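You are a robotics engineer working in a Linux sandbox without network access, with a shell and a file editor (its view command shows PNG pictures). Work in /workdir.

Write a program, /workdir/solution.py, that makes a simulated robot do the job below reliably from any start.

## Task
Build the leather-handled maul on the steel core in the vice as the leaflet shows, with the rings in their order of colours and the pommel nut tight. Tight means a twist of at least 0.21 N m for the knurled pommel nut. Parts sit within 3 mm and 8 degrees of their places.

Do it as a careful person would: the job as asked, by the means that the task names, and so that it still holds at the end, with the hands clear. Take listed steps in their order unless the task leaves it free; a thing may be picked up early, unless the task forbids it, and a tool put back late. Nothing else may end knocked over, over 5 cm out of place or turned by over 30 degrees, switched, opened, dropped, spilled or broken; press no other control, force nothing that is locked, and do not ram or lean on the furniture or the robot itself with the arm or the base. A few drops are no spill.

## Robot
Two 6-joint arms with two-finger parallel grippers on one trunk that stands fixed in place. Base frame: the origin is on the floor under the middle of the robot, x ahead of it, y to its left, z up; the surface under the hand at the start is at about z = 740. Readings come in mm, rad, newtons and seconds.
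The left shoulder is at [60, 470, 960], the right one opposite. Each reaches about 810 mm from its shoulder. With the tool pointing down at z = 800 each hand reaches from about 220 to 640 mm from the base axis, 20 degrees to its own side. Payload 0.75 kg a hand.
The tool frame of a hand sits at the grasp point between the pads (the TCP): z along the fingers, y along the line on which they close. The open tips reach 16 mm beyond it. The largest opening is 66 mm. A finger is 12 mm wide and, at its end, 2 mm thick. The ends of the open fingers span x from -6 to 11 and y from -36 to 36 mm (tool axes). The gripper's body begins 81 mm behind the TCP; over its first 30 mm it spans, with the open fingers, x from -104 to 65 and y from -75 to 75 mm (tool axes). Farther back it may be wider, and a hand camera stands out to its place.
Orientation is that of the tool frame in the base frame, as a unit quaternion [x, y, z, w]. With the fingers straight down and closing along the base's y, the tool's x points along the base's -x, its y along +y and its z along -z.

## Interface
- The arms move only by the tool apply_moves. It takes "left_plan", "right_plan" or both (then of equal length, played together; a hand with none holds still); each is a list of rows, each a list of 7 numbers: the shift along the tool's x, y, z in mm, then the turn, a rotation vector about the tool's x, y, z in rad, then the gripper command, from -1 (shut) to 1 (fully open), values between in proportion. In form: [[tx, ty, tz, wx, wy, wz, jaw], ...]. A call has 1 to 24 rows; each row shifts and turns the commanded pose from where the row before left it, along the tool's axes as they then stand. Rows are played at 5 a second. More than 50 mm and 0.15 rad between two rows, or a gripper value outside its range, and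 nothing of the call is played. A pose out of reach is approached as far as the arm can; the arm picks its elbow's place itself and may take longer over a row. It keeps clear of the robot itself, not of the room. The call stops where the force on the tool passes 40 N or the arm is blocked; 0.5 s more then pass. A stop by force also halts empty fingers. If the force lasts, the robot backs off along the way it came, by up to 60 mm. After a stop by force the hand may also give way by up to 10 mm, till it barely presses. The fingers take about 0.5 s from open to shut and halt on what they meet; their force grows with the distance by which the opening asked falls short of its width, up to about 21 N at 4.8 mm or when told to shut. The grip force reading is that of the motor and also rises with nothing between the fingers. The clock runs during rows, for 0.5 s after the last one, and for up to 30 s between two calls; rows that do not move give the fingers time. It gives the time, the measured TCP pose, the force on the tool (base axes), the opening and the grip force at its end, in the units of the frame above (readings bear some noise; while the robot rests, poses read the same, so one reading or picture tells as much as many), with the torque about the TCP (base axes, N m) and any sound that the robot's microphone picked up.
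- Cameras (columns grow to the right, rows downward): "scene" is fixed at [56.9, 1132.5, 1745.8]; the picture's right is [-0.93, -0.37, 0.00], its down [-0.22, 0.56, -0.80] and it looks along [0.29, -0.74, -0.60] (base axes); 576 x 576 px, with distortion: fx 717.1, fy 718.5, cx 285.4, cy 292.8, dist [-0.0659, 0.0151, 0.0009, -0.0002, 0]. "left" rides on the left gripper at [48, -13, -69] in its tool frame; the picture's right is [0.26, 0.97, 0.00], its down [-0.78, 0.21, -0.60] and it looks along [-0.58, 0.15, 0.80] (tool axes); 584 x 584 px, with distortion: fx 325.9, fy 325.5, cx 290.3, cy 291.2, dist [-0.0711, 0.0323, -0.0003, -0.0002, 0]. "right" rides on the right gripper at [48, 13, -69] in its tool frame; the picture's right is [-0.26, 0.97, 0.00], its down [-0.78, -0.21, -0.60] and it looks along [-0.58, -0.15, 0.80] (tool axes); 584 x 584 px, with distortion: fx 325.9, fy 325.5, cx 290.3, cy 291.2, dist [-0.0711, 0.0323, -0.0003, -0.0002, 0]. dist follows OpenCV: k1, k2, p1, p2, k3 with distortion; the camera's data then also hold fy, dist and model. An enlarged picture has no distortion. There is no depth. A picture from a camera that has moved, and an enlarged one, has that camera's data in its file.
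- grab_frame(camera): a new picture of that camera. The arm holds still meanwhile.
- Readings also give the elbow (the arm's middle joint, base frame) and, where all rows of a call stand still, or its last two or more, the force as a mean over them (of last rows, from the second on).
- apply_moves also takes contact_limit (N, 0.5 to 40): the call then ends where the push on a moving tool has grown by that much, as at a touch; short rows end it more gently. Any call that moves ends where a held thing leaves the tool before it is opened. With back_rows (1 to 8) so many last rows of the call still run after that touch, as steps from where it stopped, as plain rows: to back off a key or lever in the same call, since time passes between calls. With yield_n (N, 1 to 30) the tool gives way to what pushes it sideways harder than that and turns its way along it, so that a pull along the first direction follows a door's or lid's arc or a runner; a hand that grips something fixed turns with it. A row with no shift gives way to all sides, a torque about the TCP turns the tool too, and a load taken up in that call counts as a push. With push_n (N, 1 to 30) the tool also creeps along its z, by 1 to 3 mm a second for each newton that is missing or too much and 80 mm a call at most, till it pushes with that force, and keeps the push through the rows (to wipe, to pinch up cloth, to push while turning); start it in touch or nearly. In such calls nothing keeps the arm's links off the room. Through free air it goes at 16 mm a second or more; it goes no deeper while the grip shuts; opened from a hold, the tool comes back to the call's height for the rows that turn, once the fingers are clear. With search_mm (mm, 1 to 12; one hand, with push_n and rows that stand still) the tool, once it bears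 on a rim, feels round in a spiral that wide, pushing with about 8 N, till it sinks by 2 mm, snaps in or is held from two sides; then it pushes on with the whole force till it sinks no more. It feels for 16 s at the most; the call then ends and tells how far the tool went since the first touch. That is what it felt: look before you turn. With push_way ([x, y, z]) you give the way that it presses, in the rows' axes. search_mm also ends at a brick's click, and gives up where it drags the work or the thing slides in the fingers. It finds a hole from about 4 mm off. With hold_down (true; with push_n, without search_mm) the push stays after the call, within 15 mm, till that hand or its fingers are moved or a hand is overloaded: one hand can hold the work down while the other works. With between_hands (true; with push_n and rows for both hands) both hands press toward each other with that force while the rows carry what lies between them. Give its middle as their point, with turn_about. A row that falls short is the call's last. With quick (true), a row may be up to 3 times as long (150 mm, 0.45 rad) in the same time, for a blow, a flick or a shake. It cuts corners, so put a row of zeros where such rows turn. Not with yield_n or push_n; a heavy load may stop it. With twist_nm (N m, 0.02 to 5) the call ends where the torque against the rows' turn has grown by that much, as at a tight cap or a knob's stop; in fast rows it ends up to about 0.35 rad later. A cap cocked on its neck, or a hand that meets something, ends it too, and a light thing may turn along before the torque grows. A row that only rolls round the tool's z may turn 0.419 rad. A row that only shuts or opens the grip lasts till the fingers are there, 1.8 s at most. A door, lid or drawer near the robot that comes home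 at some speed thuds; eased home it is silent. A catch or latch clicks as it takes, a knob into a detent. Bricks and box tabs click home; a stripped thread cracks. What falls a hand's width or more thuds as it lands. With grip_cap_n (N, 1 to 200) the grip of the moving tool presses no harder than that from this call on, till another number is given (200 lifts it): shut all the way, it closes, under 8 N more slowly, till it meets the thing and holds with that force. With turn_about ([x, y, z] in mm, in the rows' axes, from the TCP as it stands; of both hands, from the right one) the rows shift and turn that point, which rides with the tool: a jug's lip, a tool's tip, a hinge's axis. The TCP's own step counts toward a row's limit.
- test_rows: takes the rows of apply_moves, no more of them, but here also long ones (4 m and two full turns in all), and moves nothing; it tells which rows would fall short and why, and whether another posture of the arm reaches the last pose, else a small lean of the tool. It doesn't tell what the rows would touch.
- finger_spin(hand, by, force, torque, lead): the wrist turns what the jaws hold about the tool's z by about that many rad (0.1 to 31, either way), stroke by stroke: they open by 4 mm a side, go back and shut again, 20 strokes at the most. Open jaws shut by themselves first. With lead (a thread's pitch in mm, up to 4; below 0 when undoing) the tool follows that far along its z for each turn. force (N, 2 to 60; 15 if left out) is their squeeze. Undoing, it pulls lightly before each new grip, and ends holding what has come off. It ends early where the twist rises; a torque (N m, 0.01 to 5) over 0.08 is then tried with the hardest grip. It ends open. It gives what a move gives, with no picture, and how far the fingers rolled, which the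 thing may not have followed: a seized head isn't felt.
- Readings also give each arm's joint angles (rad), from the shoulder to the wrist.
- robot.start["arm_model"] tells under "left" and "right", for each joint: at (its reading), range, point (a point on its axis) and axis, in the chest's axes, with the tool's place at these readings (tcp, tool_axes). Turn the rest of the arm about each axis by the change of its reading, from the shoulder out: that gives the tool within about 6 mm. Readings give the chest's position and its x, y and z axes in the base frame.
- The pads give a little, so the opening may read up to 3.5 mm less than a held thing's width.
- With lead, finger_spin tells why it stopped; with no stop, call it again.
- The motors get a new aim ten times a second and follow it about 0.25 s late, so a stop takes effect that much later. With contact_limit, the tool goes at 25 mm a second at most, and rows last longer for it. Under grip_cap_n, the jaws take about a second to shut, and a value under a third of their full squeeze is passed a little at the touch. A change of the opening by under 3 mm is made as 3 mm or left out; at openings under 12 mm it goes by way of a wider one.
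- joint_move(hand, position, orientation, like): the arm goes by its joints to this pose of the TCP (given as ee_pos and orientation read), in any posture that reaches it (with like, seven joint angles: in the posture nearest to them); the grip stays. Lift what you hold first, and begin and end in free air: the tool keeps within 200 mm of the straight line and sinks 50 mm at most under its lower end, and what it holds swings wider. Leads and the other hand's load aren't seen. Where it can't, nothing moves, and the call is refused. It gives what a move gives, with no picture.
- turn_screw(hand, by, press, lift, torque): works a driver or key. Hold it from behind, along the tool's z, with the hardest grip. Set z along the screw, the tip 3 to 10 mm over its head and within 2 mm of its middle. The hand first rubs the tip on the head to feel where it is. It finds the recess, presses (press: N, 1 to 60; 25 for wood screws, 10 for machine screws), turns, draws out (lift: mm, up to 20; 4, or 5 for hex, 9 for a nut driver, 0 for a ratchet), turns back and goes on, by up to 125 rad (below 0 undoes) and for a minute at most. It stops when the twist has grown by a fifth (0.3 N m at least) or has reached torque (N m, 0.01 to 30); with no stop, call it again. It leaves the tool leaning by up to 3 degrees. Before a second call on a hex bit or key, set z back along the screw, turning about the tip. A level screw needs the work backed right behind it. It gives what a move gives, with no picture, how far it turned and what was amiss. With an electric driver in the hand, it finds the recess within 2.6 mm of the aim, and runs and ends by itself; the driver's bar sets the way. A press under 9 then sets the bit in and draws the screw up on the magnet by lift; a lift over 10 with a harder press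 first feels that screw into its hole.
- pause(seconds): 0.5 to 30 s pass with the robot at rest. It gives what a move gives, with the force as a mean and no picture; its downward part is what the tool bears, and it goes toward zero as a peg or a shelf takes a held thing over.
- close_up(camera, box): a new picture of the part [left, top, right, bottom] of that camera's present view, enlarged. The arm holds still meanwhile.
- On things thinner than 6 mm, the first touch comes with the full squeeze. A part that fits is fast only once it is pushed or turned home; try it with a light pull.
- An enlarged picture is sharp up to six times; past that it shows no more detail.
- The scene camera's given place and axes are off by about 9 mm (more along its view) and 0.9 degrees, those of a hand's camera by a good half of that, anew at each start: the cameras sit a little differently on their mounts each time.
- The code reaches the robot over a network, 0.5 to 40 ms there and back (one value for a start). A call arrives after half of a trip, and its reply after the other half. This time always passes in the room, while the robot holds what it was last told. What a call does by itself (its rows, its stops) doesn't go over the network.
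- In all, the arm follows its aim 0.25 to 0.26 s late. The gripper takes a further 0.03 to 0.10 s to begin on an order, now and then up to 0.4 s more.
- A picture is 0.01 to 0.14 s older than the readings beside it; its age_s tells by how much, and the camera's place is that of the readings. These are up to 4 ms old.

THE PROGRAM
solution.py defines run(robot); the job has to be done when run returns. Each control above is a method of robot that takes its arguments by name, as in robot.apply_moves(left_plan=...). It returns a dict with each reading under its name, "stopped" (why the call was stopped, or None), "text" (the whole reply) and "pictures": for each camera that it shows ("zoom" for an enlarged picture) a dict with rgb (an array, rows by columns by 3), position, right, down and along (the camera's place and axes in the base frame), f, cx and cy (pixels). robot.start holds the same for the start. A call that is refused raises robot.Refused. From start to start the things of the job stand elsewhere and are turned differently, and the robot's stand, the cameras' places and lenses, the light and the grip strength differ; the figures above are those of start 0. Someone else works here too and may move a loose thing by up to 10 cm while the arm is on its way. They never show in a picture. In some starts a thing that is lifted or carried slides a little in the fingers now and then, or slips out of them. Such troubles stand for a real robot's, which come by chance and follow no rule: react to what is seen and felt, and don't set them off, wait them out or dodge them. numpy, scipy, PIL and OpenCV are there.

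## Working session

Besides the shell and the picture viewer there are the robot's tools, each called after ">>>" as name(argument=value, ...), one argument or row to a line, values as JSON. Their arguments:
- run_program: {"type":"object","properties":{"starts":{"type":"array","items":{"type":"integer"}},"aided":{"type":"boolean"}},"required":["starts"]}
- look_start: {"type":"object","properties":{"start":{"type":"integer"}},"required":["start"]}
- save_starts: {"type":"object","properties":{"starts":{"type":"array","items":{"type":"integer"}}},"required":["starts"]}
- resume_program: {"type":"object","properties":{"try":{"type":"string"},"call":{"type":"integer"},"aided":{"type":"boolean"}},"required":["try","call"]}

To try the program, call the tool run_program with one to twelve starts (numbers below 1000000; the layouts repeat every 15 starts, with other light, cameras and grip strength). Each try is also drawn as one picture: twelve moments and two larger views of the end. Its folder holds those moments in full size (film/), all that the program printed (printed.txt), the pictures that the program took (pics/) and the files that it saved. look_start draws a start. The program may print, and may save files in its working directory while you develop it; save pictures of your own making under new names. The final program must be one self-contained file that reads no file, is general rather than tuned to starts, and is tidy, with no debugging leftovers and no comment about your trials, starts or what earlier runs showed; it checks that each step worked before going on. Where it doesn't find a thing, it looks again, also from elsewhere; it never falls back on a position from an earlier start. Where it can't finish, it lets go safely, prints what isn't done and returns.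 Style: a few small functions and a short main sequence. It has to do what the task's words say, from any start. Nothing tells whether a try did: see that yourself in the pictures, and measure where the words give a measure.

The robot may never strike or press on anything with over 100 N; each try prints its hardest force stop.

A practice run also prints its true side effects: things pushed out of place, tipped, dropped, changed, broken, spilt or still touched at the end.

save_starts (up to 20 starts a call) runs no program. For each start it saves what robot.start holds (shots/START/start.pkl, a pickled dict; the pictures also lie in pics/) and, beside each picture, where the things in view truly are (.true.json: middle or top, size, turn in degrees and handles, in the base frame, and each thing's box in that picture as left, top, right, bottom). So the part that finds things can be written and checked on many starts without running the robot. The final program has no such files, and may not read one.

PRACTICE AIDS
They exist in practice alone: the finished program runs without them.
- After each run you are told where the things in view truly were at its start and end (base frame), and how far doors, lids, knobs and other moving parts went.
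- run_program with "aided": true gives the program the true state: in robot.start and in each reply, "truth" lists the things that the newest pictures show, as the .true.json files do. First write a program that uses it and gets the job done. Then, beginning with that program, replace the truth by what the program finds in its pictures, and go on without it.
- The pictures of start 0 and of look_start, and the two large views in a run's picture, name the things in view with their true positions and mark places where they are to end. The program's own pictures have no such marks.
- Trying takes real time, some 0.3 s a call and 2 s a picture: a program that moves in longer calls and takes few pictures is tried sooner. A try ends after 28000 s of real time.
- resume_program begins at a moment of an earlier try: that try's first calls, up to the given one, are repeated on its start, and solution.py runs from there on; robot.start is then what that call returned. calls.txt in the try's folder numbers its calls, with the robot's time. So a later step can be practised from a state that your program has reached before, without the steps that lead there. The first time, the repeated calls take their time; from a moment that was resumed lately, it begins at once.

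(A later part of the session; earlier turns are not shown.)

View /workdir/runs/060_start409/film.png

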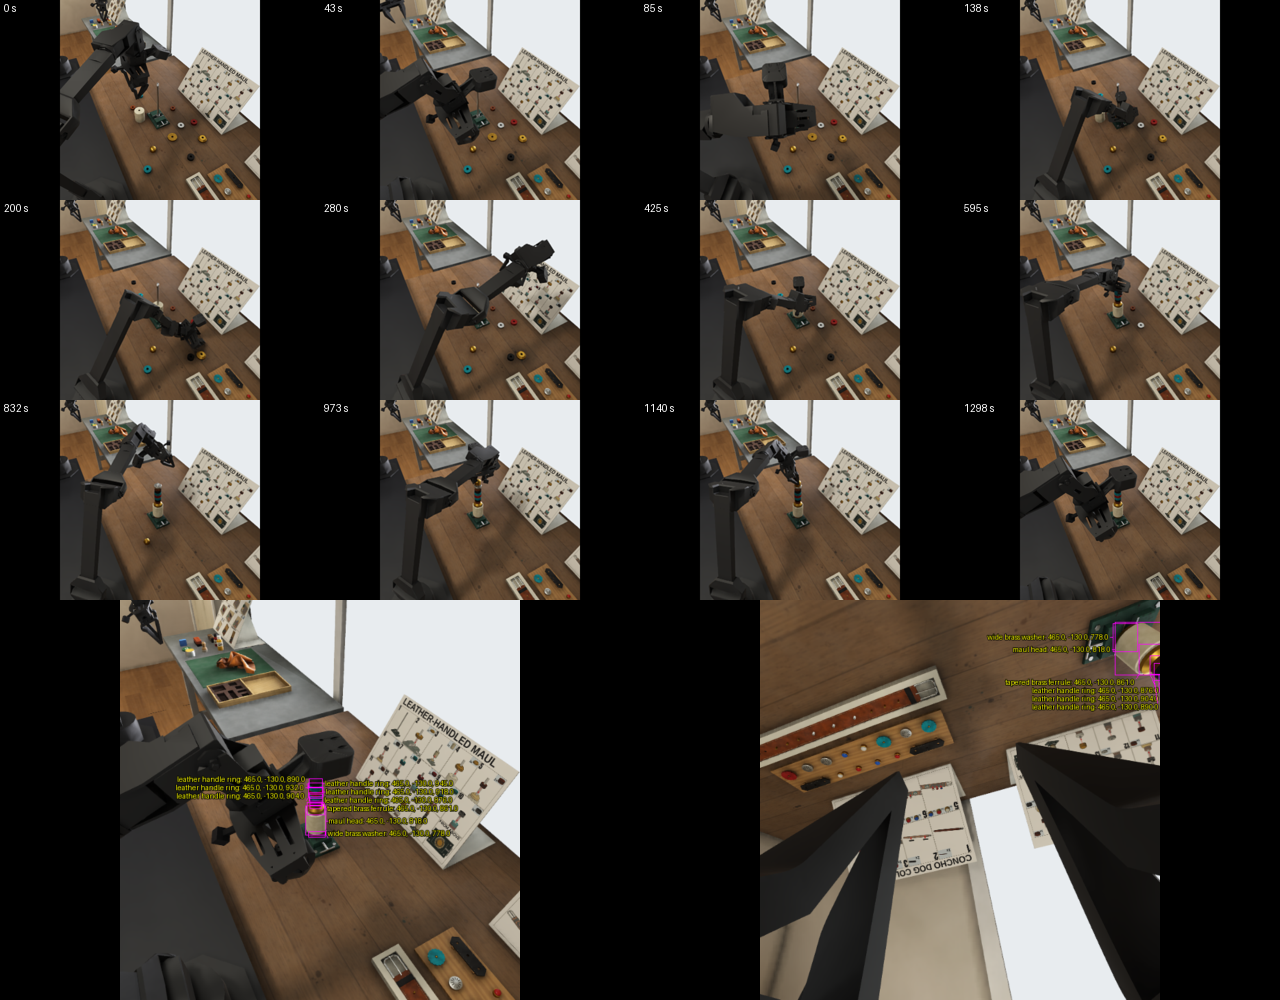

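```bash
cd /workdir && md5sum runs/059_start40*/solution.py runs/060_start40*/solution.py && cat solution.py | sed -n 1,420p
```

```text
0d898c7f73355df577560ab986bb7925  runs/059_start400/solution.py
0d898c7f73355df577560ab986bb7925  runs/059_start401/solution.py
0d898c7f73355df577560ab986bb7925  runs/059_start402/solution.py
0d898c7f73355df577560ab986bb7925  runs/059_start403/solution.py
0d898c7f73355df577560ab986bb7925  runs/059_start404/solution.py
0d898c7f73355df577560ab986bb7925  runs/060_start405/solution.py
0d898c7f73355df577560ab986bb7925  runs/060_start406/solution.py
0d898c7f73355df577560ab986bb7925  runs/060_start407/solution.py
0d898c7f73355df577560ab986bb7925  runs/060_start408/solution.py
0d898c7f73355df577560ab986bb7925  runs/060_start409/solution.py
"""Builds the leather-handled maul on the steel core in the vice. Lengths in mm, angles in rad."""
from collections import Counter, namedtuple
from copy import copy
from itertools import compress, product, takewhile

import cv2
import numpy as np
from scipy.ndimage import gaussian_filter, map_coordinates
from scipy.optimize import least_squares
from scipy.spatial.transform import Rotation

BENCH = 740.0
UP = np.array([0.0, 0.0, 1.0])
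BORE, PITCH = 5.4, 1.5
CORE_RADIUS, CORE_TOP, THREAD_LENGTH, COLLAR_TOP = 5.0, BENCH + 249, 14.0, BENCH + 34
STAND_FRONT, STAND_BOTTOM, STAND_TOP = 173.0, BENCH + 30, BENCH + 92  # the robot's stand juts out over the bench
LEAFLET_FRONT = 707.0


class Shape:
    """A round part: its colour class, the height at which it is held, and its rims as (radius, height)."""

    def __init__(self, colour, hold, *rims):
        self.colour, self.hold, self.rims = colour, hold, rims
        self.radius, self.wall = max(rims)
        self.top, self.height = rims[-1]
        self.opening = min(2 * self.radius + 12, 66)
        self.reversible = rims[0][0] == self.top


SHAPES = {
    "washer": Shape("brass", 5.0, (23, 0), (24, 1), (24, 8), (23, 9)),
    "head": Shape("pale", 48.0, (25, 0), (27, 2), (27, 68), (25, 70)),
    "ferrule": Shape("brass", 4.5, (22, 0.3), (22, 7), (14, 16)),
    "brown ring": Shape("brown", 6.5, (14.5, 0.3), (14.5, 13.9)),
    "black ring": Shape("black", 6.5, (16, 0.3), (16, 13.9)),
    "teal ring": Shape("teal", 6.5, (17, 0.3), (17, 13.9)),
    "red ring": Shape("red", 6.5, (17.5, 0.3), (17.5, 13.9)),
    "butt ring": Shape("pale", 5.0, (16.7, 0), (18, 1.3), (18, 8.7), (16.7, 10)),
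    "nut": Shape("brass", 10.0, (14, 0), (15, 1), (15, 16.5), (11, 20.5), (5, 22.6)),
}
LEAFLET = ["washer", "head", "ferrule", "brown ring", "black ring", "teal ring", "red ring",
           "teal ring", "black ring", "brown ring", "butt ring", "nut"]


class Trouble(Exception):
    """A step that did not work."""


def expect(condition, trouble):
    if not condition:
        raise Trouble(trouble)


# ---------------------------------------------------------------- geometry

def turn(vector):
    """The axes that a rotation vector gives."""
    return Rotation.from_rotvec(vector).as_matrix()


def unit(vector):
    return vector / np.linalg.norm(vector, axis=-1, keepdims=True)


def frame(axes=np.eye(3), origin=0.0):
    """A pose, or a stack of poses, as 4 x 4 matrices."""
    pose = np.zeros(max(np.shape(axes)[:-2], np.shape(origin)[:-1]) + (4, 4))
    pose[..., :3, :3], pose[..., :3, 3], pose[..., 3, 3] = axes, origin, 1
    return pose


def upright(foot):
    return frame(origin=foot)


def wrap(angle):
    return (angle + np.pi) % (2 * np.pi) - np.pi


def nudge(turn_and_shift):
    return frame(turn(turn_and_shift[:3]), turn_and_shift[3:])


def moved(pose, shift):
    return frame(pose[:3, :3], pose[:3, 3] + shift)


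def apply(pose, points):
    """A point or a list of points, given in a frame or in each of a stack of frames, as seen from outside."""
    placed = np.atleast_2d(points) @ pose[..., :3, :3].swapaxes(-1, -2) + pose[..., None, :3, 3]
    return placed if np.ndim(points) == 2 else placed[..., 0, :]


def lattice(*ranges):
    """All points with their coordinates from these ranges."""
    return np.stack(np.meshgrid(*ranges), -1).astype(float)


def circle(radius, height, count=24, start=0.0, end=2 * np.pi):
    angle = start + (np.arange(count) + 0.5) / count * (end - start)
    return np.c_[radius * np.cos(angle), radius * np.sin(angle), np.full(count, float(height))]


# ---------------------------------------------------------------- pictures

class View:
    """A picture with its lens, the arm that took it and the camera's place (origin, axes)."""

    def __init__(self, picture, arm, joints):
        self.rgb = np.asarray(picture["rgb"], np.uint8)
        self.focal = np.array([picture["f"], picture.get("fy", picture["f"])])
        self.centre = np.array([picture["cx"], picture["cy"]])
        self.dist = np.array(picture.get("dist", np.zeros(5)), float)
        self.arm, self.joints = arm, joints
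        self.locate()

    def locate(self):
        pose = self.arm.camera(self.joints)
        self.axes, self.origin = pose[:3, :3], pose[:3, 3]

    def pixels(self, points):
        local = (points - self.origin) @ self.axes
        flat = np.clip(local[..., :2] / np.maximum(local[..., 2:], 1.0), -3, 3)
        x, y, (k1, k2, p1, p2, _) = flat[..., :1], flat[..., 1:], self.dist
        r2 = x * x + y * y
        bent = flat * (1 + k1 * r2 + k2 * r2 * r2 + 2 * (p1 * y + p2 * x)) + r2 * [p2, p1]
        return bent * self.focal + self.centre

    def flat(self, pixels):
        """Pixels as slopes of their rays in the camera's axes."""
        lens = np.array([[self.focal[0], 0, self.centre[0]], [0, self.focal[1], self.centre[1]], [0, 0, 1]])
        return cv2.undistortPoints(np.asarray(pixels, float).reshape(-1, 1, 2), lens, self.dist).reshape(-1, 2)

    def ray(self, point):
        return self.flat(self.pixels(point))[0]

    def on_plane(self, flat, height):
        rays = np.c_[flat, np.ones(len(flat))] @ self.axes.T
        return self.origin + rays * (height - self.origin[2]) / np.minimum(rays[:, 2:], -1e-3)

    def scale(self, point):
        """Pixels to a millimetre at this point."""
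        return self.focal[0] / max((point - self.origin) @ self.axes[:, 2], 30.0)

    def sample(self, image, points):
        """The image's values at points in space, or at pixels."""
        at = np.moveaxis(self.pixels(points) if points.shape[-1] == 3 else points, -1, 0)[::-1]
        layers = [map_coordinates(layer, at, np.float32, 1, cval=np.nan)
                  for layer in np.atleast_3d(image).transpose(2, 0, 1)]
        return np.stack(layers, -1) if image.ndim == 3 else layers[0]

    def contrast(self, inner, outer):
        """How unlike the picture is at two sets of points, with strong edges toned down."""
        step = np.nan_to_num(self.sample(self.rgb, outer) - self.sample(self.rgb, inner))
        return np.sqrt(np.linalg.norm(step, axis=-1))

    def colours(self):
        """One mask for each colour class, judged against the wood of the bench."""
        red, green, blue = np.log(cv2.GaussianBlur(np.float32(self.rgb), (0, 0), 0.8) + 4).transpose(2, 0, 1)
        tint = np.dstack([red - green, blue - green, green])
        wood = (abs(tint[..., 0] - 0.33) < 0.22) & (abs(tint[..., 1] + 0.38) < 0.25)
        usual = np.median(tint[wood], axis=0) if wood.any() else np.array([0.31, -0.35, 4.4])
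        wood &= (abs(tint - usual)[..., :2] < 0.15).all(2)
        weight = cv2.blur(wood.astype(np.float32), (151, 151))[..., None]
        local = (cv2.blur(tint * wood[..., None], (151, 151)) + 0.03 * usual) / (weight + 0.03)
        red, blue, light = (tint - local).transpose(2, 0, 1)
        grey = (red < -0.1) & (red > -0.5) & (blue > 0.05)
        masks = {"brass": (red + blue < -0.28) & (blue < 0.05), "pale": grey & (light > -0.35),
                 "black": (red > -0.5) & (red < 0.05) & (blue > 0.1) & (light < -0.35),
                 "brown": (red > 0.18) & (red - blue > 0.33) & (blue < 0.02), "red": (red > 0.45) & (blue >= 0.02),
                 "teal": (red < -0.7) & (blue > 0.2), "green": (red < -0.5) & (blue > 0) & (light < 0.1)}
        masks["any"] = np.any(list(masks.values()), axis=0)
        masks["light"] = np.log(self.rgb.max(2) + 6.0)
        return {name: mask.astype(np.float32) for name, mask in masks.items()}


def facing(view, places, points):
    """The points round each place, with their x pointing away from the camera."""
    away = unit((places - view.origin) * [1, 1, 0])[:, None]
    return places[:, None] + points[:, :1] * away + points[:, 1:2] * np.cross(UP, away) + points[:, 2:] * UP


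def likeness(view, masks, kind, places):
    """How much it looks as if that part stood at each of the places: 0 to 1."""
    shape = SHAPES[kind]

    def seen(image, points, unseen=0.0):
        return np.nan_to_num(view.sample(image, facing(view, places, points)), nan=unseen)

    face = circle((BORE + shape.top) / 2, shape.height)
    edge = circle(shape.radius - 1.5, shape.wall)
    around = np.r_[circle(shape.radius + 2, shape.wall, 10, -1.9, 1.9), circle(shape.radius + 2, 0, 10, 1.3, 5.0),
                   circle(shape.top + 3, shape.height, 4, -0.7, 0.7)]
    mask = masks[shape.colour]
    score = seen(mask, np.r_[face, edge]).mean(1) * (1 - seen(mask + masks["any"], around, 1).mean(1) / 2)
    if kind == "nut":
        return score * seen(mask, circle(3, shape.height, 6)).mean(1) ** 0.3
    bright = masks["light"]
    rim = np.percentile(seen(bright, circle(BORE + 2, shape.height, 12)), 20, axis=1)
    hole = np.percentile(seen(bright, circle(BORE - 2, shape.height, 8), 9), 80, axis=1)
    return score * np.clip((rim - hole) / 0.35, 0, 1)


def best_near(score, start, reach, levels=3, count=7):
    """The best point of ever finer grids round the start; an axis without reach stays as it is."""
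    reach = np.array(reach, float)
    for _ in range(levels):
        grid = lattice(*[np.linspace(-r, r, count if r else 1) for r in reach]).reshape(-1, len(reach))
        scores = score(start + grid)
        start, reach = start + grid[scores.argmax()], reach * 2 / (count - 1)
    return start, scores.max()


def centre_on_hole(view, top):
    """The middle of the dark hole near that point of a part's top."""
    rim = np.clip(1.0 / view.scale(top), 0.4, 2.0)

    def darkness(tops):
        inside, outside = (view.sample(view.rgb, tops[:, None] + circle(radius, 0, 32)).max(2)
                           for radius in (BORE - rim, BORE + rim))
        step = np.nan_to_num(outside - inside)
        return (np.sign(step) * np.sqrt(abs(step))).mean(1)

    return best_near(darkness, top, [4, 4, 0], 4)[0]


Sighting = namedtuple("Sighting", "view kind score flat")


def find_parts(view, kinds=SHAPES):
    """The parts that stand on the bench in this picture, each with the ray to the middle of its top."""
    masks, found = view.colours(), []
    size = view.scale(view.origin * [1, 1, 0] + BENCH * UP + 150 * view.axes[:, 2] * [1, 1, 0])
    step, width = max(2, int(1.5 * size)), max(5, int(12 * size))
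    for kind in kinds:
        shape = SHAPES[kind]
        rows, columns = np.nonzero(cv2.blur(masks[shape.colour], (width, width))[::step, ::step] > 0.2)
        if not len(rows):
            continue
        places = view.on_plane(view.flat(np.c_[columns, rows] * step), BENCH + shape.height) - shape.height * UP
        places = places[(abs(places[:, 0] - 460) < 330) & (abs(places[:, 1]) < 620)
                        & (unit(view.origin - places)[:, 2] > 0.45)]
        places = places[np.nan_to_num(view.sample(masks[shape.colour], facing(
            view, places, circle(shape.radius + 9, shape.height / 2, 8)))).mean(1) < 0.6]
        scores = likeness(view, masks, kind, places)
        while len(scores) and scores.max() > 0.4:
            best = places[scores.argmax()]
            found.append((scores.max(), kind, best + shape.height * UP))
            scores[np.linalg.norm(places - best, axis=1) < 25] = 0
    kept = []
    for score, kind, top in sorted(found, key=lambda entry: -entry[0] + 0.3 * (entry[1] == "nut")):
        if all(np.linalg.norm(view.pixels(top) - view.pixels(other)) > 20 * view.scale(top) for _, _, other in kept):
            kept.append((score, kind, top if kind == "nut" else centre_on_hole(view, top)))
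    return [Sighting(view, kind, score, view.ray(top)) for score, kind, top in kept]


# ---------------------------------------------------------------- fitting the outline of a part

DISTINCT = 1.6  # a part is taken to be there where its outline fits so many times better than beside it


def body(shape, count=36):
    """Points on the rims of a part, in its own frame."""
    return np.concatenate([circle(radius, height, count) for radius, height in shape.rims])


def resting(shape, axes):
    """The frame of a part turned that way that rests on a level plane, from the point of the plane under its middle."""
    lowest = (body(shape) @ axes[..., 2, :, None]).min(-2)
    return frame(axes, np.concatenate([-axes[..., :2, 2] * shape.height / 2, -lowest], -1))


def outline(view, shape, poses, blur):
    """Pixels just inside and just outside the part's outline, for each of its poses."""
    ways, rays = circle(1, 0, 120)[:, :2], circle(1, 0, 60)[:, :2]
    rims = view.pixels(apply(poses, body(shape)))
    middles = rims.mean(1, keepdims=True)
    extent = ((rims - middles) @ ways.T).max(1)
    edge = middles + rays * (extent[:, None] / np.maximum(rays @ ways.T, 1e-3)).min(2)[..., None]
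    side = max(1.2, blur * view.scale(poses[0, :3, 3])) * rays
    return edge - side, edge + side


def outline_score(view, shape, poses, blur):
    """How well the part's outline and the hole that faces the camera lie on edges of the picture, for each pose."""
    from_top = apply(np.linalg.inv(poses), view.origin)[:, 2] > shape.height / 2
    faces = poses @ upright(np.outer(from_top, shape.height * UP))
    hole = view.contrast(*(apply(faces, circle(BORE + way * max(blur, 0.5), 0)) for way in (-1, 1))).mean(1)
    return view.contrast(*outline(view, shape, poses, blur)).mean(1) + 0.3 * hole * (shape.top > BORE)


def fit_outline(views, shape, pose, reach, shares=(0.6, 0.4, 0.15)):
    """The pose near this one that fits the pictures best. Reach: shifts along its axes and turns about x and y."""
    def changed(changes):
        axes, middle = turn(changes[:, 3:] @ np.eye(2, 3) * 0.03), shape.hold * UP
        return pose @ frame(axes, middle - axes @ middle + changes[:, :3])

    def score(changes, blur):
        fit = np.mean([outline_score(view, shape, changed(changes), blur) for view in views], axis=0)
        return fit - 0.12 * np.log1p(changes ** 2).sum(1)

    dice, fits = np.random.default_rng(0), []
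    for share in shares:
        changes = dice.normal(size=(240, 5)) * reach * share
        for blur in 2 * share * 0.7 ** np.arange(9):
            kept = changes[score(changes, blur).argsort()[-24:]]
            changes = np.r_[kept, kept[-6:].mean(0) + dice.normal(size=(140, 24)) @ (kept - kept.mean(0)) / 4.5]
        fits.append(kept[-1])
    return changed(np.array(fits))[score(np.array(fits), 0.25).argmax()]


def distinctness(views, shape, pose):
    """How many times better the outline fits in this pose than some way beside it."""
    poses = np.array([pose] + [moved(pose, shift) for shift in circle(9, 0, 12)])
    scores = np.mean([outline_score(view, shape, poses, 0.25) for view in views], axis=0)
    return scores[0] / max(np.median(scores[1:]), 1.0)


# ---------------------------------------------------------------- arms

UPPER_ARM, FOREARM, HAND = 305.9, 300.0, 200.0
LOWEST = np.array([-3.0, -1.5, 0.15, -2.9, 0.1, -2.9])
HIGHEST = np.array([3.0, 1.40, 2.8, 2.9, 2.17, 2.9])
# How far the readings may be off: six joints, the arm's foot (turn, shift) and its camera (turn, shift).
DOUBT = np.repeat([0.03, 0.06, 0.01, 6.0, 0.01, 4.0], 3)
WIDEST = 66.0
PINCH = np.array([4.0, 0.0, 14.5])  # where the fingertips, which toe in, hold a thing


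def limb(roll, pitch, length):
    axes = turn(np.multiply.outer(roll, UP)) @ turn(np.multiply.outer(pitch, [0, 1, 0]))
    return frame(axes, axes[..., 2] * length)


def chain(joints):
    """The frames of elbow, wrist and tool as seen from the shoulder."""
    swing, lean, bend, twist, pitch, roll = joints.T
    elbow = limb(swing, lean, UPPER_ARM)
    wrist = elbow @ limb(0, bend, FOREARM)
    return elbow, wrist, wrist @ limb(twist, pitch, HAND) @ limb(roll, 0, 0)


def solve(tool):
    """The joints for a tool frame as seen from the shoulder; out of reach, the elbow is straight."""
    x, y, z = tool[:3, 3] - HAND * tool[:3, 2]
    stretch = (x * x + y * y + z * z - UPPER_ARM ** 2 - FOREARM ** 2) / (2 * UPPER_ARM * FOREARM)
    bend = np.arccos(np.clip(stretch, -1, 1))
    swing = np.arctan2(y, x)
    lean = np.arctan2(np.hypot(x, y), z) - np.arctan2(FOREARM * np.sin(bend), UPPER_ARM + FOREARM * np.cos(bend))
    rest = limb(swing, lean + bend, 0)[:3, :3].T @ tool[:3, :3]
    return np.array([swing, lean, bend, np.arctan2(rest[1, 2], rest[0, 2]), np.arccos(np.clip(rest[2, 2], -1, 1)),
                     np.arctan2(rest[2, 1], -rest[2, 0])])


def lead(joints, way):
    """How far the command must lie beyond these readings, for the sag and for friction that way."""
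    out = np.hypot(*chain(joints)[1][:2, 3])
    return (np.array([0, -3.5 - 0.03 * out, -10, 0, -2, 0]) + way * np.array([4.5, 3 + 0.017 * out, 6, 0, 0, 0])) / 1000


def rows_through(postures):
    """The shifts and turns that take the tool from each posture to the next."""
    poses = chain(np.array(postures))[2]
    steps = np.linalg.inv(poses[:-1]) @ poses[1:]
    return np.c_[steps[:, :3, 3], Rotation.from_matrix(steps[:, :3, :3]).as_rotvec()]


def camera_axes(picture):
    return Rotation.from_matrix(np.c_[picture["right"], picture["down"], picture["along"]]).as_matrix()


def heading(tool):
    """Where the fingers point, as seen from above."""
    return np.arctan2(-tool[0, 1], tool[1, 1])


class Arm:
    """One arm: where its readings say it is, where it truly is, and how to get it somewhere else."""

    def __init__(self, robot, side):
        self.robot, self.side, self.reply = robot, side, robot.start
        self.sign = 1 if side == "left" else -1
        self.shoulder = np.add(robot.start["chest position"], robot.start["arm_model"][side]["point"][1]).round()
        self.errors, self.way, self.jaw = np.zeros(len(DOUBT)), np.zeros(6), 1.0
        self.ahead = lead(self.joints(), self.way)
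        self.mount = frame(self.read_pose()[:3, :3].T @ camera_axes(robot.start["pictures"][side]),
                           [48, -13 * self.sign, -69])

    def read(self, name):
        return np.array(self.reply[f"{self.side}_{name}"], float)

    def read_pose(self):
        return frame(Rotation.from_quat(self.read("orientation")).as_matrix(), self.read("ee_pos") - self.shoulder)

    def joints(self):
        return solve(self.read_pose())

    def frames(self, joints):
        """The true frames of elbow, wrist and tool at these joint readings."""
        foot = moved(nudge(self.errors[6:12]), self.shoulder)
        return [foot @ link for link in chain(joints + self.errors[:6])]

    def tool(self, joints=None):
        return self.frames(self.joints() if joints is None else joints)[2]

    def camera(self, joints):
        return self.tool(joints) @ self.mount @ nudge(self.errors[12:])

    def joints_for(self, tool):
        """The joint readings that truly put the tool there, or None where it is out of reach."""
        joints = solve(np.linalg.inv(moved(nudge(self.errors[6:12]), self.shoulder)) @ tool)
        readings = joints - self.errors[:6]
        return readings if joints[2] > 0.1 and (readings > LOWEST).all() and (readings < HIGHEST).all() else None

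    def look(self, box=None):
        """A picture from the hand's camera, or an enlarged part of it."""
        picture = (self.robot.grab_frame(camera=self.side)["pictures"][self.side] if box is None else
                   self.robot.close_up(camera=self.side, box=[int(edge) for edge in box])["pictures"]["zoom"])
        joints = solve(frame(camera_axes(picture) @ self.mount[:3, :3].T, self.read_pose()[:3, 3]))
```

>>> run_program(
  starts=[410,411,412,413,414],
  aided=false,
)

```text
start 410: the program ran to its end; ended at 1429 s after 600 calls; force stops 0; side effects: none; picture: runs/061_start410/film.png
truly, at the start (base frame, mm): wide brass washer middle [287.0, 90.0, 744.0], turned -167.0 degrees; maul head middle [363.0, 292.0, 775.0], turned 152.0 degrees; tapered brass ferrule middle [657.0, -313.0, 748.0], turned -48.0 degrees; leather handle ring middle [312.0, -204.0, 747.0], turned 169.0 degrees; leather handle ring middle [368.0, -110.0, 747.0], turned 159.0 degrees; leather handle ring middle [489.0, -283.0, 747.0], turned 6.0 degrees; leather handle ring middle [531.0, -124.0, 747.0], turned 39.0 degrees; leather handle ring middle [461.0, 126.0, 747.0], turned -143.0 degrees; leather handle ring middle [561.0, 34.0, 747.0], turned -94.0 degrees; leather handle ring middle [410.0, 68.0, 747.0], turned 86.0 degrees; steel butt ring middle [454.0, -170.0, 745.0], turned 140.0 degrees; knurled pommel nut middle [401.0, -30.0, 751.0], turned 148.0 degrees
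truly, at the end (base frame, mm): wide brass washer middle [465.0, -30.0, 778.0], turned -151.0 degrees; maul head middle [465.0, -30.0, 818.0], turned 147.0 degrees; tapered brass ferrule middle [465.0, -30.0, 861.0], turned 44.0 degrees; leather handle ring middle [465.0, -30.0, 876.0], turned -172.0 degrees; leather handle ring middle [465.0, -30.0, 890.0], turned -178.0 degrees; leather handle ring middle [465.0, -30.0, 932.0], turned -2.0 degrees; leather handle ring middle [465.0, -30.0, 918.0], turned 9.0 degrees; leather handle ring middle [465.0, -30.0, 904.0], turned -89.0 degrees; leather handle ring middle [465.0, -30.0, 946.0], turned -62.0 degrees; leather handle ring middle [465.0, -30.0, 959.0], turned 62.0 degrees; steel butt ring middle [465.0, -30.0, 971.0], turned -155.0 degrees; knurled pommel nut middle [465.0, -30.0, 988.0], turned 137.0 degrees
Trouble: the washer is not where it was.
Trouble: the washer cannot go on the core as it is held.
The nut took a twist of 0.32 N m.
The maul is built and its nut is tight.

start 411: the program ran to its end; ended at 1213 s after 510 calls; force stops 0; side effects: none; picture: runs/061_start411/film.png
truly, at the start (base frame, mm): wide brass washer middle [502.0, 198.0, 744.0], turned -154.0 degrees; maul head middle [534.0, 77.0, 775.0], turned 142.0 degrees; tapered brass ferrule middle [420.0, -192.0, 748.0], turned -96.0 degrees; leather handle ring middle [454.0, -260.0, 747.0], turned -37.0 degrees; leather handle ring middle [364.0, 97.0, 747.0], turned -129.0 degrees; leather handle ring middle [431.0, 89.0, 747.0], turned 91.0 degrees; leather handle ring middle [499.0, -170.0, 747.0], turned 21.0 degrees; leather handle ring middle [368.0, 318.0, 747.0], turned 7.0 degrees;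 leather handle ring middle [379.0, -2.0, 747.0], turned 161.0 degrees; leather handle ring middle [424.0, 351.0, 747.0], turned -164.0 degrees; steel butt ring middle [591.0, -133.0, 745.0], turned -136.0 degrees; knurled pommel nut middle [571.0, -55.0, 751.0], turned 62.0 degrees
truly, at the end (base frame, mm): wide brass washer middle [465.0, -30.0, 778.0], turned 146.0 degrees; maul head middle [465.0, -30.0, 818.0], turned 132.0 degrees; tapered brass ferrule middle [465.0, -30.0, 861.0], turned -87.0 degrees; leather handle ring middle [465.0, -30.0, 959.0], turned -10.0 degrees; leather handle ring middle [465.0, -30.0, 890.0], turned -142.0 degrees; leather handle ring middle [465.0, -30.0, 904.0], turned 120.0 degrees; leather handle ring middle [465.0, -30.0, 918.0], turned 39.0 degrees; leather handle ring middle [465.0, -30.0, 932.0], turned 27.0 degrees; leather handle ring middle [465.0, -30.0, 946.0], turned 171.0 degrees; leather handle ring middle [465.0, -30.0, 876.0], turned 123.0 degrees; steel butt ring middle [465.0, -30.0, 971.0], turned -116.0 degrees; knurled pommel nut middle [465.0, -30.0, 988.0], turned -13.0 degrees
Trouble: the butt ring is not where it was.
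The nut took a twist of 0.32 N m.
The maul is built and its nut is tight.

start 412: the program ran to its end; ended at 1284 s after 562 calls; force stops 0; side effects: none; picture: runs/061_start412/film.png
truly, at the start (base frame, mm): wide brass washer middle [540.0, 137.0, 744.0], turned -46.0 degrees; maul head middle [319.0, -93.0, 775.0], turned -51.0 degrees; tapered brass ferrule middle [392.0, 27.0, 748.0], turned -54.0 degrees; leather handle ring middle [266.0, -162.0, 747.0], turned -85.0 degrees; leather handle ring middle [366.0, -219.0, 747.0], turned 30.0 degrees; leather handle ring middle [561.0, 55.0, 747.0], turned 100.0 degrees; leather handle ring middle [600.0, -112.0, 747.0], turned 45.0 degrees; leather handle ring middle [342.0, 128.0, 747.0], turned 157.0 degrees; leather handle ring middle [514.0, -15.0, 747.0], turned -48.0 degrees; leather handle ring middle [628.0, -255.0, 747.0], turned -168.0 degrees; steel butt ring middle [438.0, -465.0, 745.0], turned 20.0 degrees; knurled pommel nut middle [581.0, -177.0, 751.0], turned -170.0 degrees
truly, at the end (base frame, mm): wide brass washer middle [465.0, -130.0, 778.0], turned -37.0 degrees; maul head middle [465.0, -130.0, 818.0], turned -111.0 degrees; tapered brass ferrule middle [465.0, -130.0, 861.0], turned -58.0 degrees; leather handle ring middle [465.0, -130.0, 959.0], turned -134.0 degrees; leather handle ring middle [465.0, -130.0, 890.0], turned 80.0 degrees; leather handle ring middle [465.0, -130.0, 932.0], turned 48.0 degrees; leather handle ring middle [465.0, -130.0, 918.0], turned 44.0 degrees; leather handle ring middle [465.0, -130.0, 904.0], turned 147.0 degrees; leather handle ring middle [465.0, -130.0, 945.0], turned -9.0 degrees; leather handle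 ring middle [465.0, -130.0, 876.0], turned 150.0 degrees; steel butt ring middle [465.0, -130.0, 971.0], turned 139.0 degrees; knurled pommel nut middle [465.0, -130.0, 988.0], turned 125.0 degrees
Trouble: the ferrule did not come up.
The nut took a twist of 0.37 N m.
The maul is built and its nut is tight.

start 413: the program ran to its end; ended at 1369 s after 610 calls; force stops 0; side effects: none; picture: runs/061_start413/film.png
truly, at the start (base frame, mm): wide brass washer middle [351.0, -47.0, 744.0], turned 121.0 degrees; maul head middle [472.0, 270.0, 775.0], turned 83.0 degrees; tapered brass ferrule middle [555.0, 77.0, 748.0], turned -17.0 degrees; leather handle ring middle [322.0, -240.0, 747.0], turned 65.0 degrees; leather handle ring middle [521.0, -138.0, 747.0], turned 106.0 degrees; leather handle ring middle [676.0, -196.0, 747.0], turned 65.0 degrees; leather handle ring middle [428.0, 141.0, 747.0], turned 150.0 degrees; leather handle ring middle [566.0, 391.0, 747.0], turned 125.0 degrees; leather handle ring middle [511.0, -257.0, 747.0], turned -75.0 degrees; leather handle ring middle [321.0, 55.0, 747.0], turned -42.0 degrees; steel butt ring middle [373.0, -155.0, 745.0], turned -177.0 degrees; knurled pommel nut middle [467.0, -107.0, 751.0], turned 105.0 degrees
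truly, at the end (base frame, mm): wide brass washer middle [465.0, 21.0, 778.0], turned 124.0 degrees; tapered brass ferrule middle [465.0, 20.0, 861.0], turned 4.0 degrees; leather handle ring middle [465.0, 20.0, 959.0], turned 31.0 degrees; leather handle ring middle [465.0, 20.0, 945.0], turned 95.0 degrees; leather handle ring middle [465.0, 20.0, 904.0], turned 95.0 degrees; leather handle ring middle [465.0, 20.0, 918.0], turned 180.0 degrees; leather handle ring middle [465.0, 20.0, 932.0], turned 46.0 degrees; leather handle ring middle [465.0, 20.0, 890.0], turned -17.0 degrees; leather handle ring middle [465.0, 20.0, 876.0], turned -23.0 degrees; steel butt ring middle [465.0, 20.0, 971.0], turned 156.0 degrees; knurled pommel nut middle [465.0, 20.0, 988.0], turned 42.0 degrees
Trouble: the right hand stopped in row 7 (right hand): the held thing left the tool; the commanded pose is now the measured one.
Trouble: the left hand stopped in row 13 (left hand): the held thing left the tool; the commanded pose is now the measured one.
The nut took a twist of 0.33 N m.
The maul is built and its nut is tight.

start 414: the program ran to its end; ended at 1524 s after 709 calls; force stops 0; side effects: none; picture: runs/061_start414/film.png
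truly, at the start (base frame, mm): wide brass washer middle [344.0, 124.0, 744.0], turned 22.0 degrees; maul head middle [564.0, 264.0, 775.0], turned -110.0 degrees; tapered brass ferrule middle [256.0, -50.0, 748.0], turned -32.0 degrees; leather handle ring middle [425.0, -129.0, 747.0], turned 6.0 degrees; leather handle ring middle [389.0, -56.0, 747.0], turned -176.0 degrees; leather handle ring middle [535.0, 185.0, 747.0], turned -21.0 degrees; leather handle ring middle [329.0, 55.0, 747.0], turned -80.0 degrees; leather handle ring middle [546.0, -30.0, 747.0], turned 110.0 degrees; leather handle ring middle [632.0, -31.0, 747.0], turned -83.0 degrees; leather handle ring middle [251.0, 274.0, 747.0], turned 92.0 degrees; steel butt ring middle [574.0, 49.0, 745.0], turned -138.0 degrees; knurled pommel nut middle [504.0, -172.0, 751.0], turned -52.0 degrees
truly, at the end (base frame, mm): wide brass washer middle [465.0, 20.0, 778.0], turned 14.0 degrees; maul head middle [465.0, 20.0, 818.0], turned -82.0 degrees; tapered brass ferrule middle [465.0, 20.0, 861.0], turned 131.0 degrees; leather handle ring middle [465.0, 20.0, 876.0], turned 26.0 degrees; leather handle ring middle [465.0, 20.0, 890.0], turned 164.0 degrees; leather handle ring middle [465.0, 20.0, 904.0], turned -71.0 degrees; leather handle ring middle [465.0, 20.0, 918.0], turned -119.0 degrees; leather handle ring middle [465.0, 20.0, 932.0], turned 97.0 degrees; leather handle ring middle [465.0, 20.0, 946.0], turned -73.0 degrees; leather handle ring middle [465.0, 20.0, 959.0], turned 152.0 degrees; steel butt ring middle [465.0, 20.0, 971.0], turned -122.0 degrees; knurled pommel nut middle [465.0, 20.0, 988.0], turned -99.0 degrees
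Trouble: the ferrule is not where it was.
Trouble: the ferrule cannot go on the core as it is held.
Trouble: the left hand stopped in row 4 (left hand): the held thing left the tool; the commanded pose is now the measured one.
The nut took a twist of 0.35 N m.
The maul is built and its nut is tight.
```

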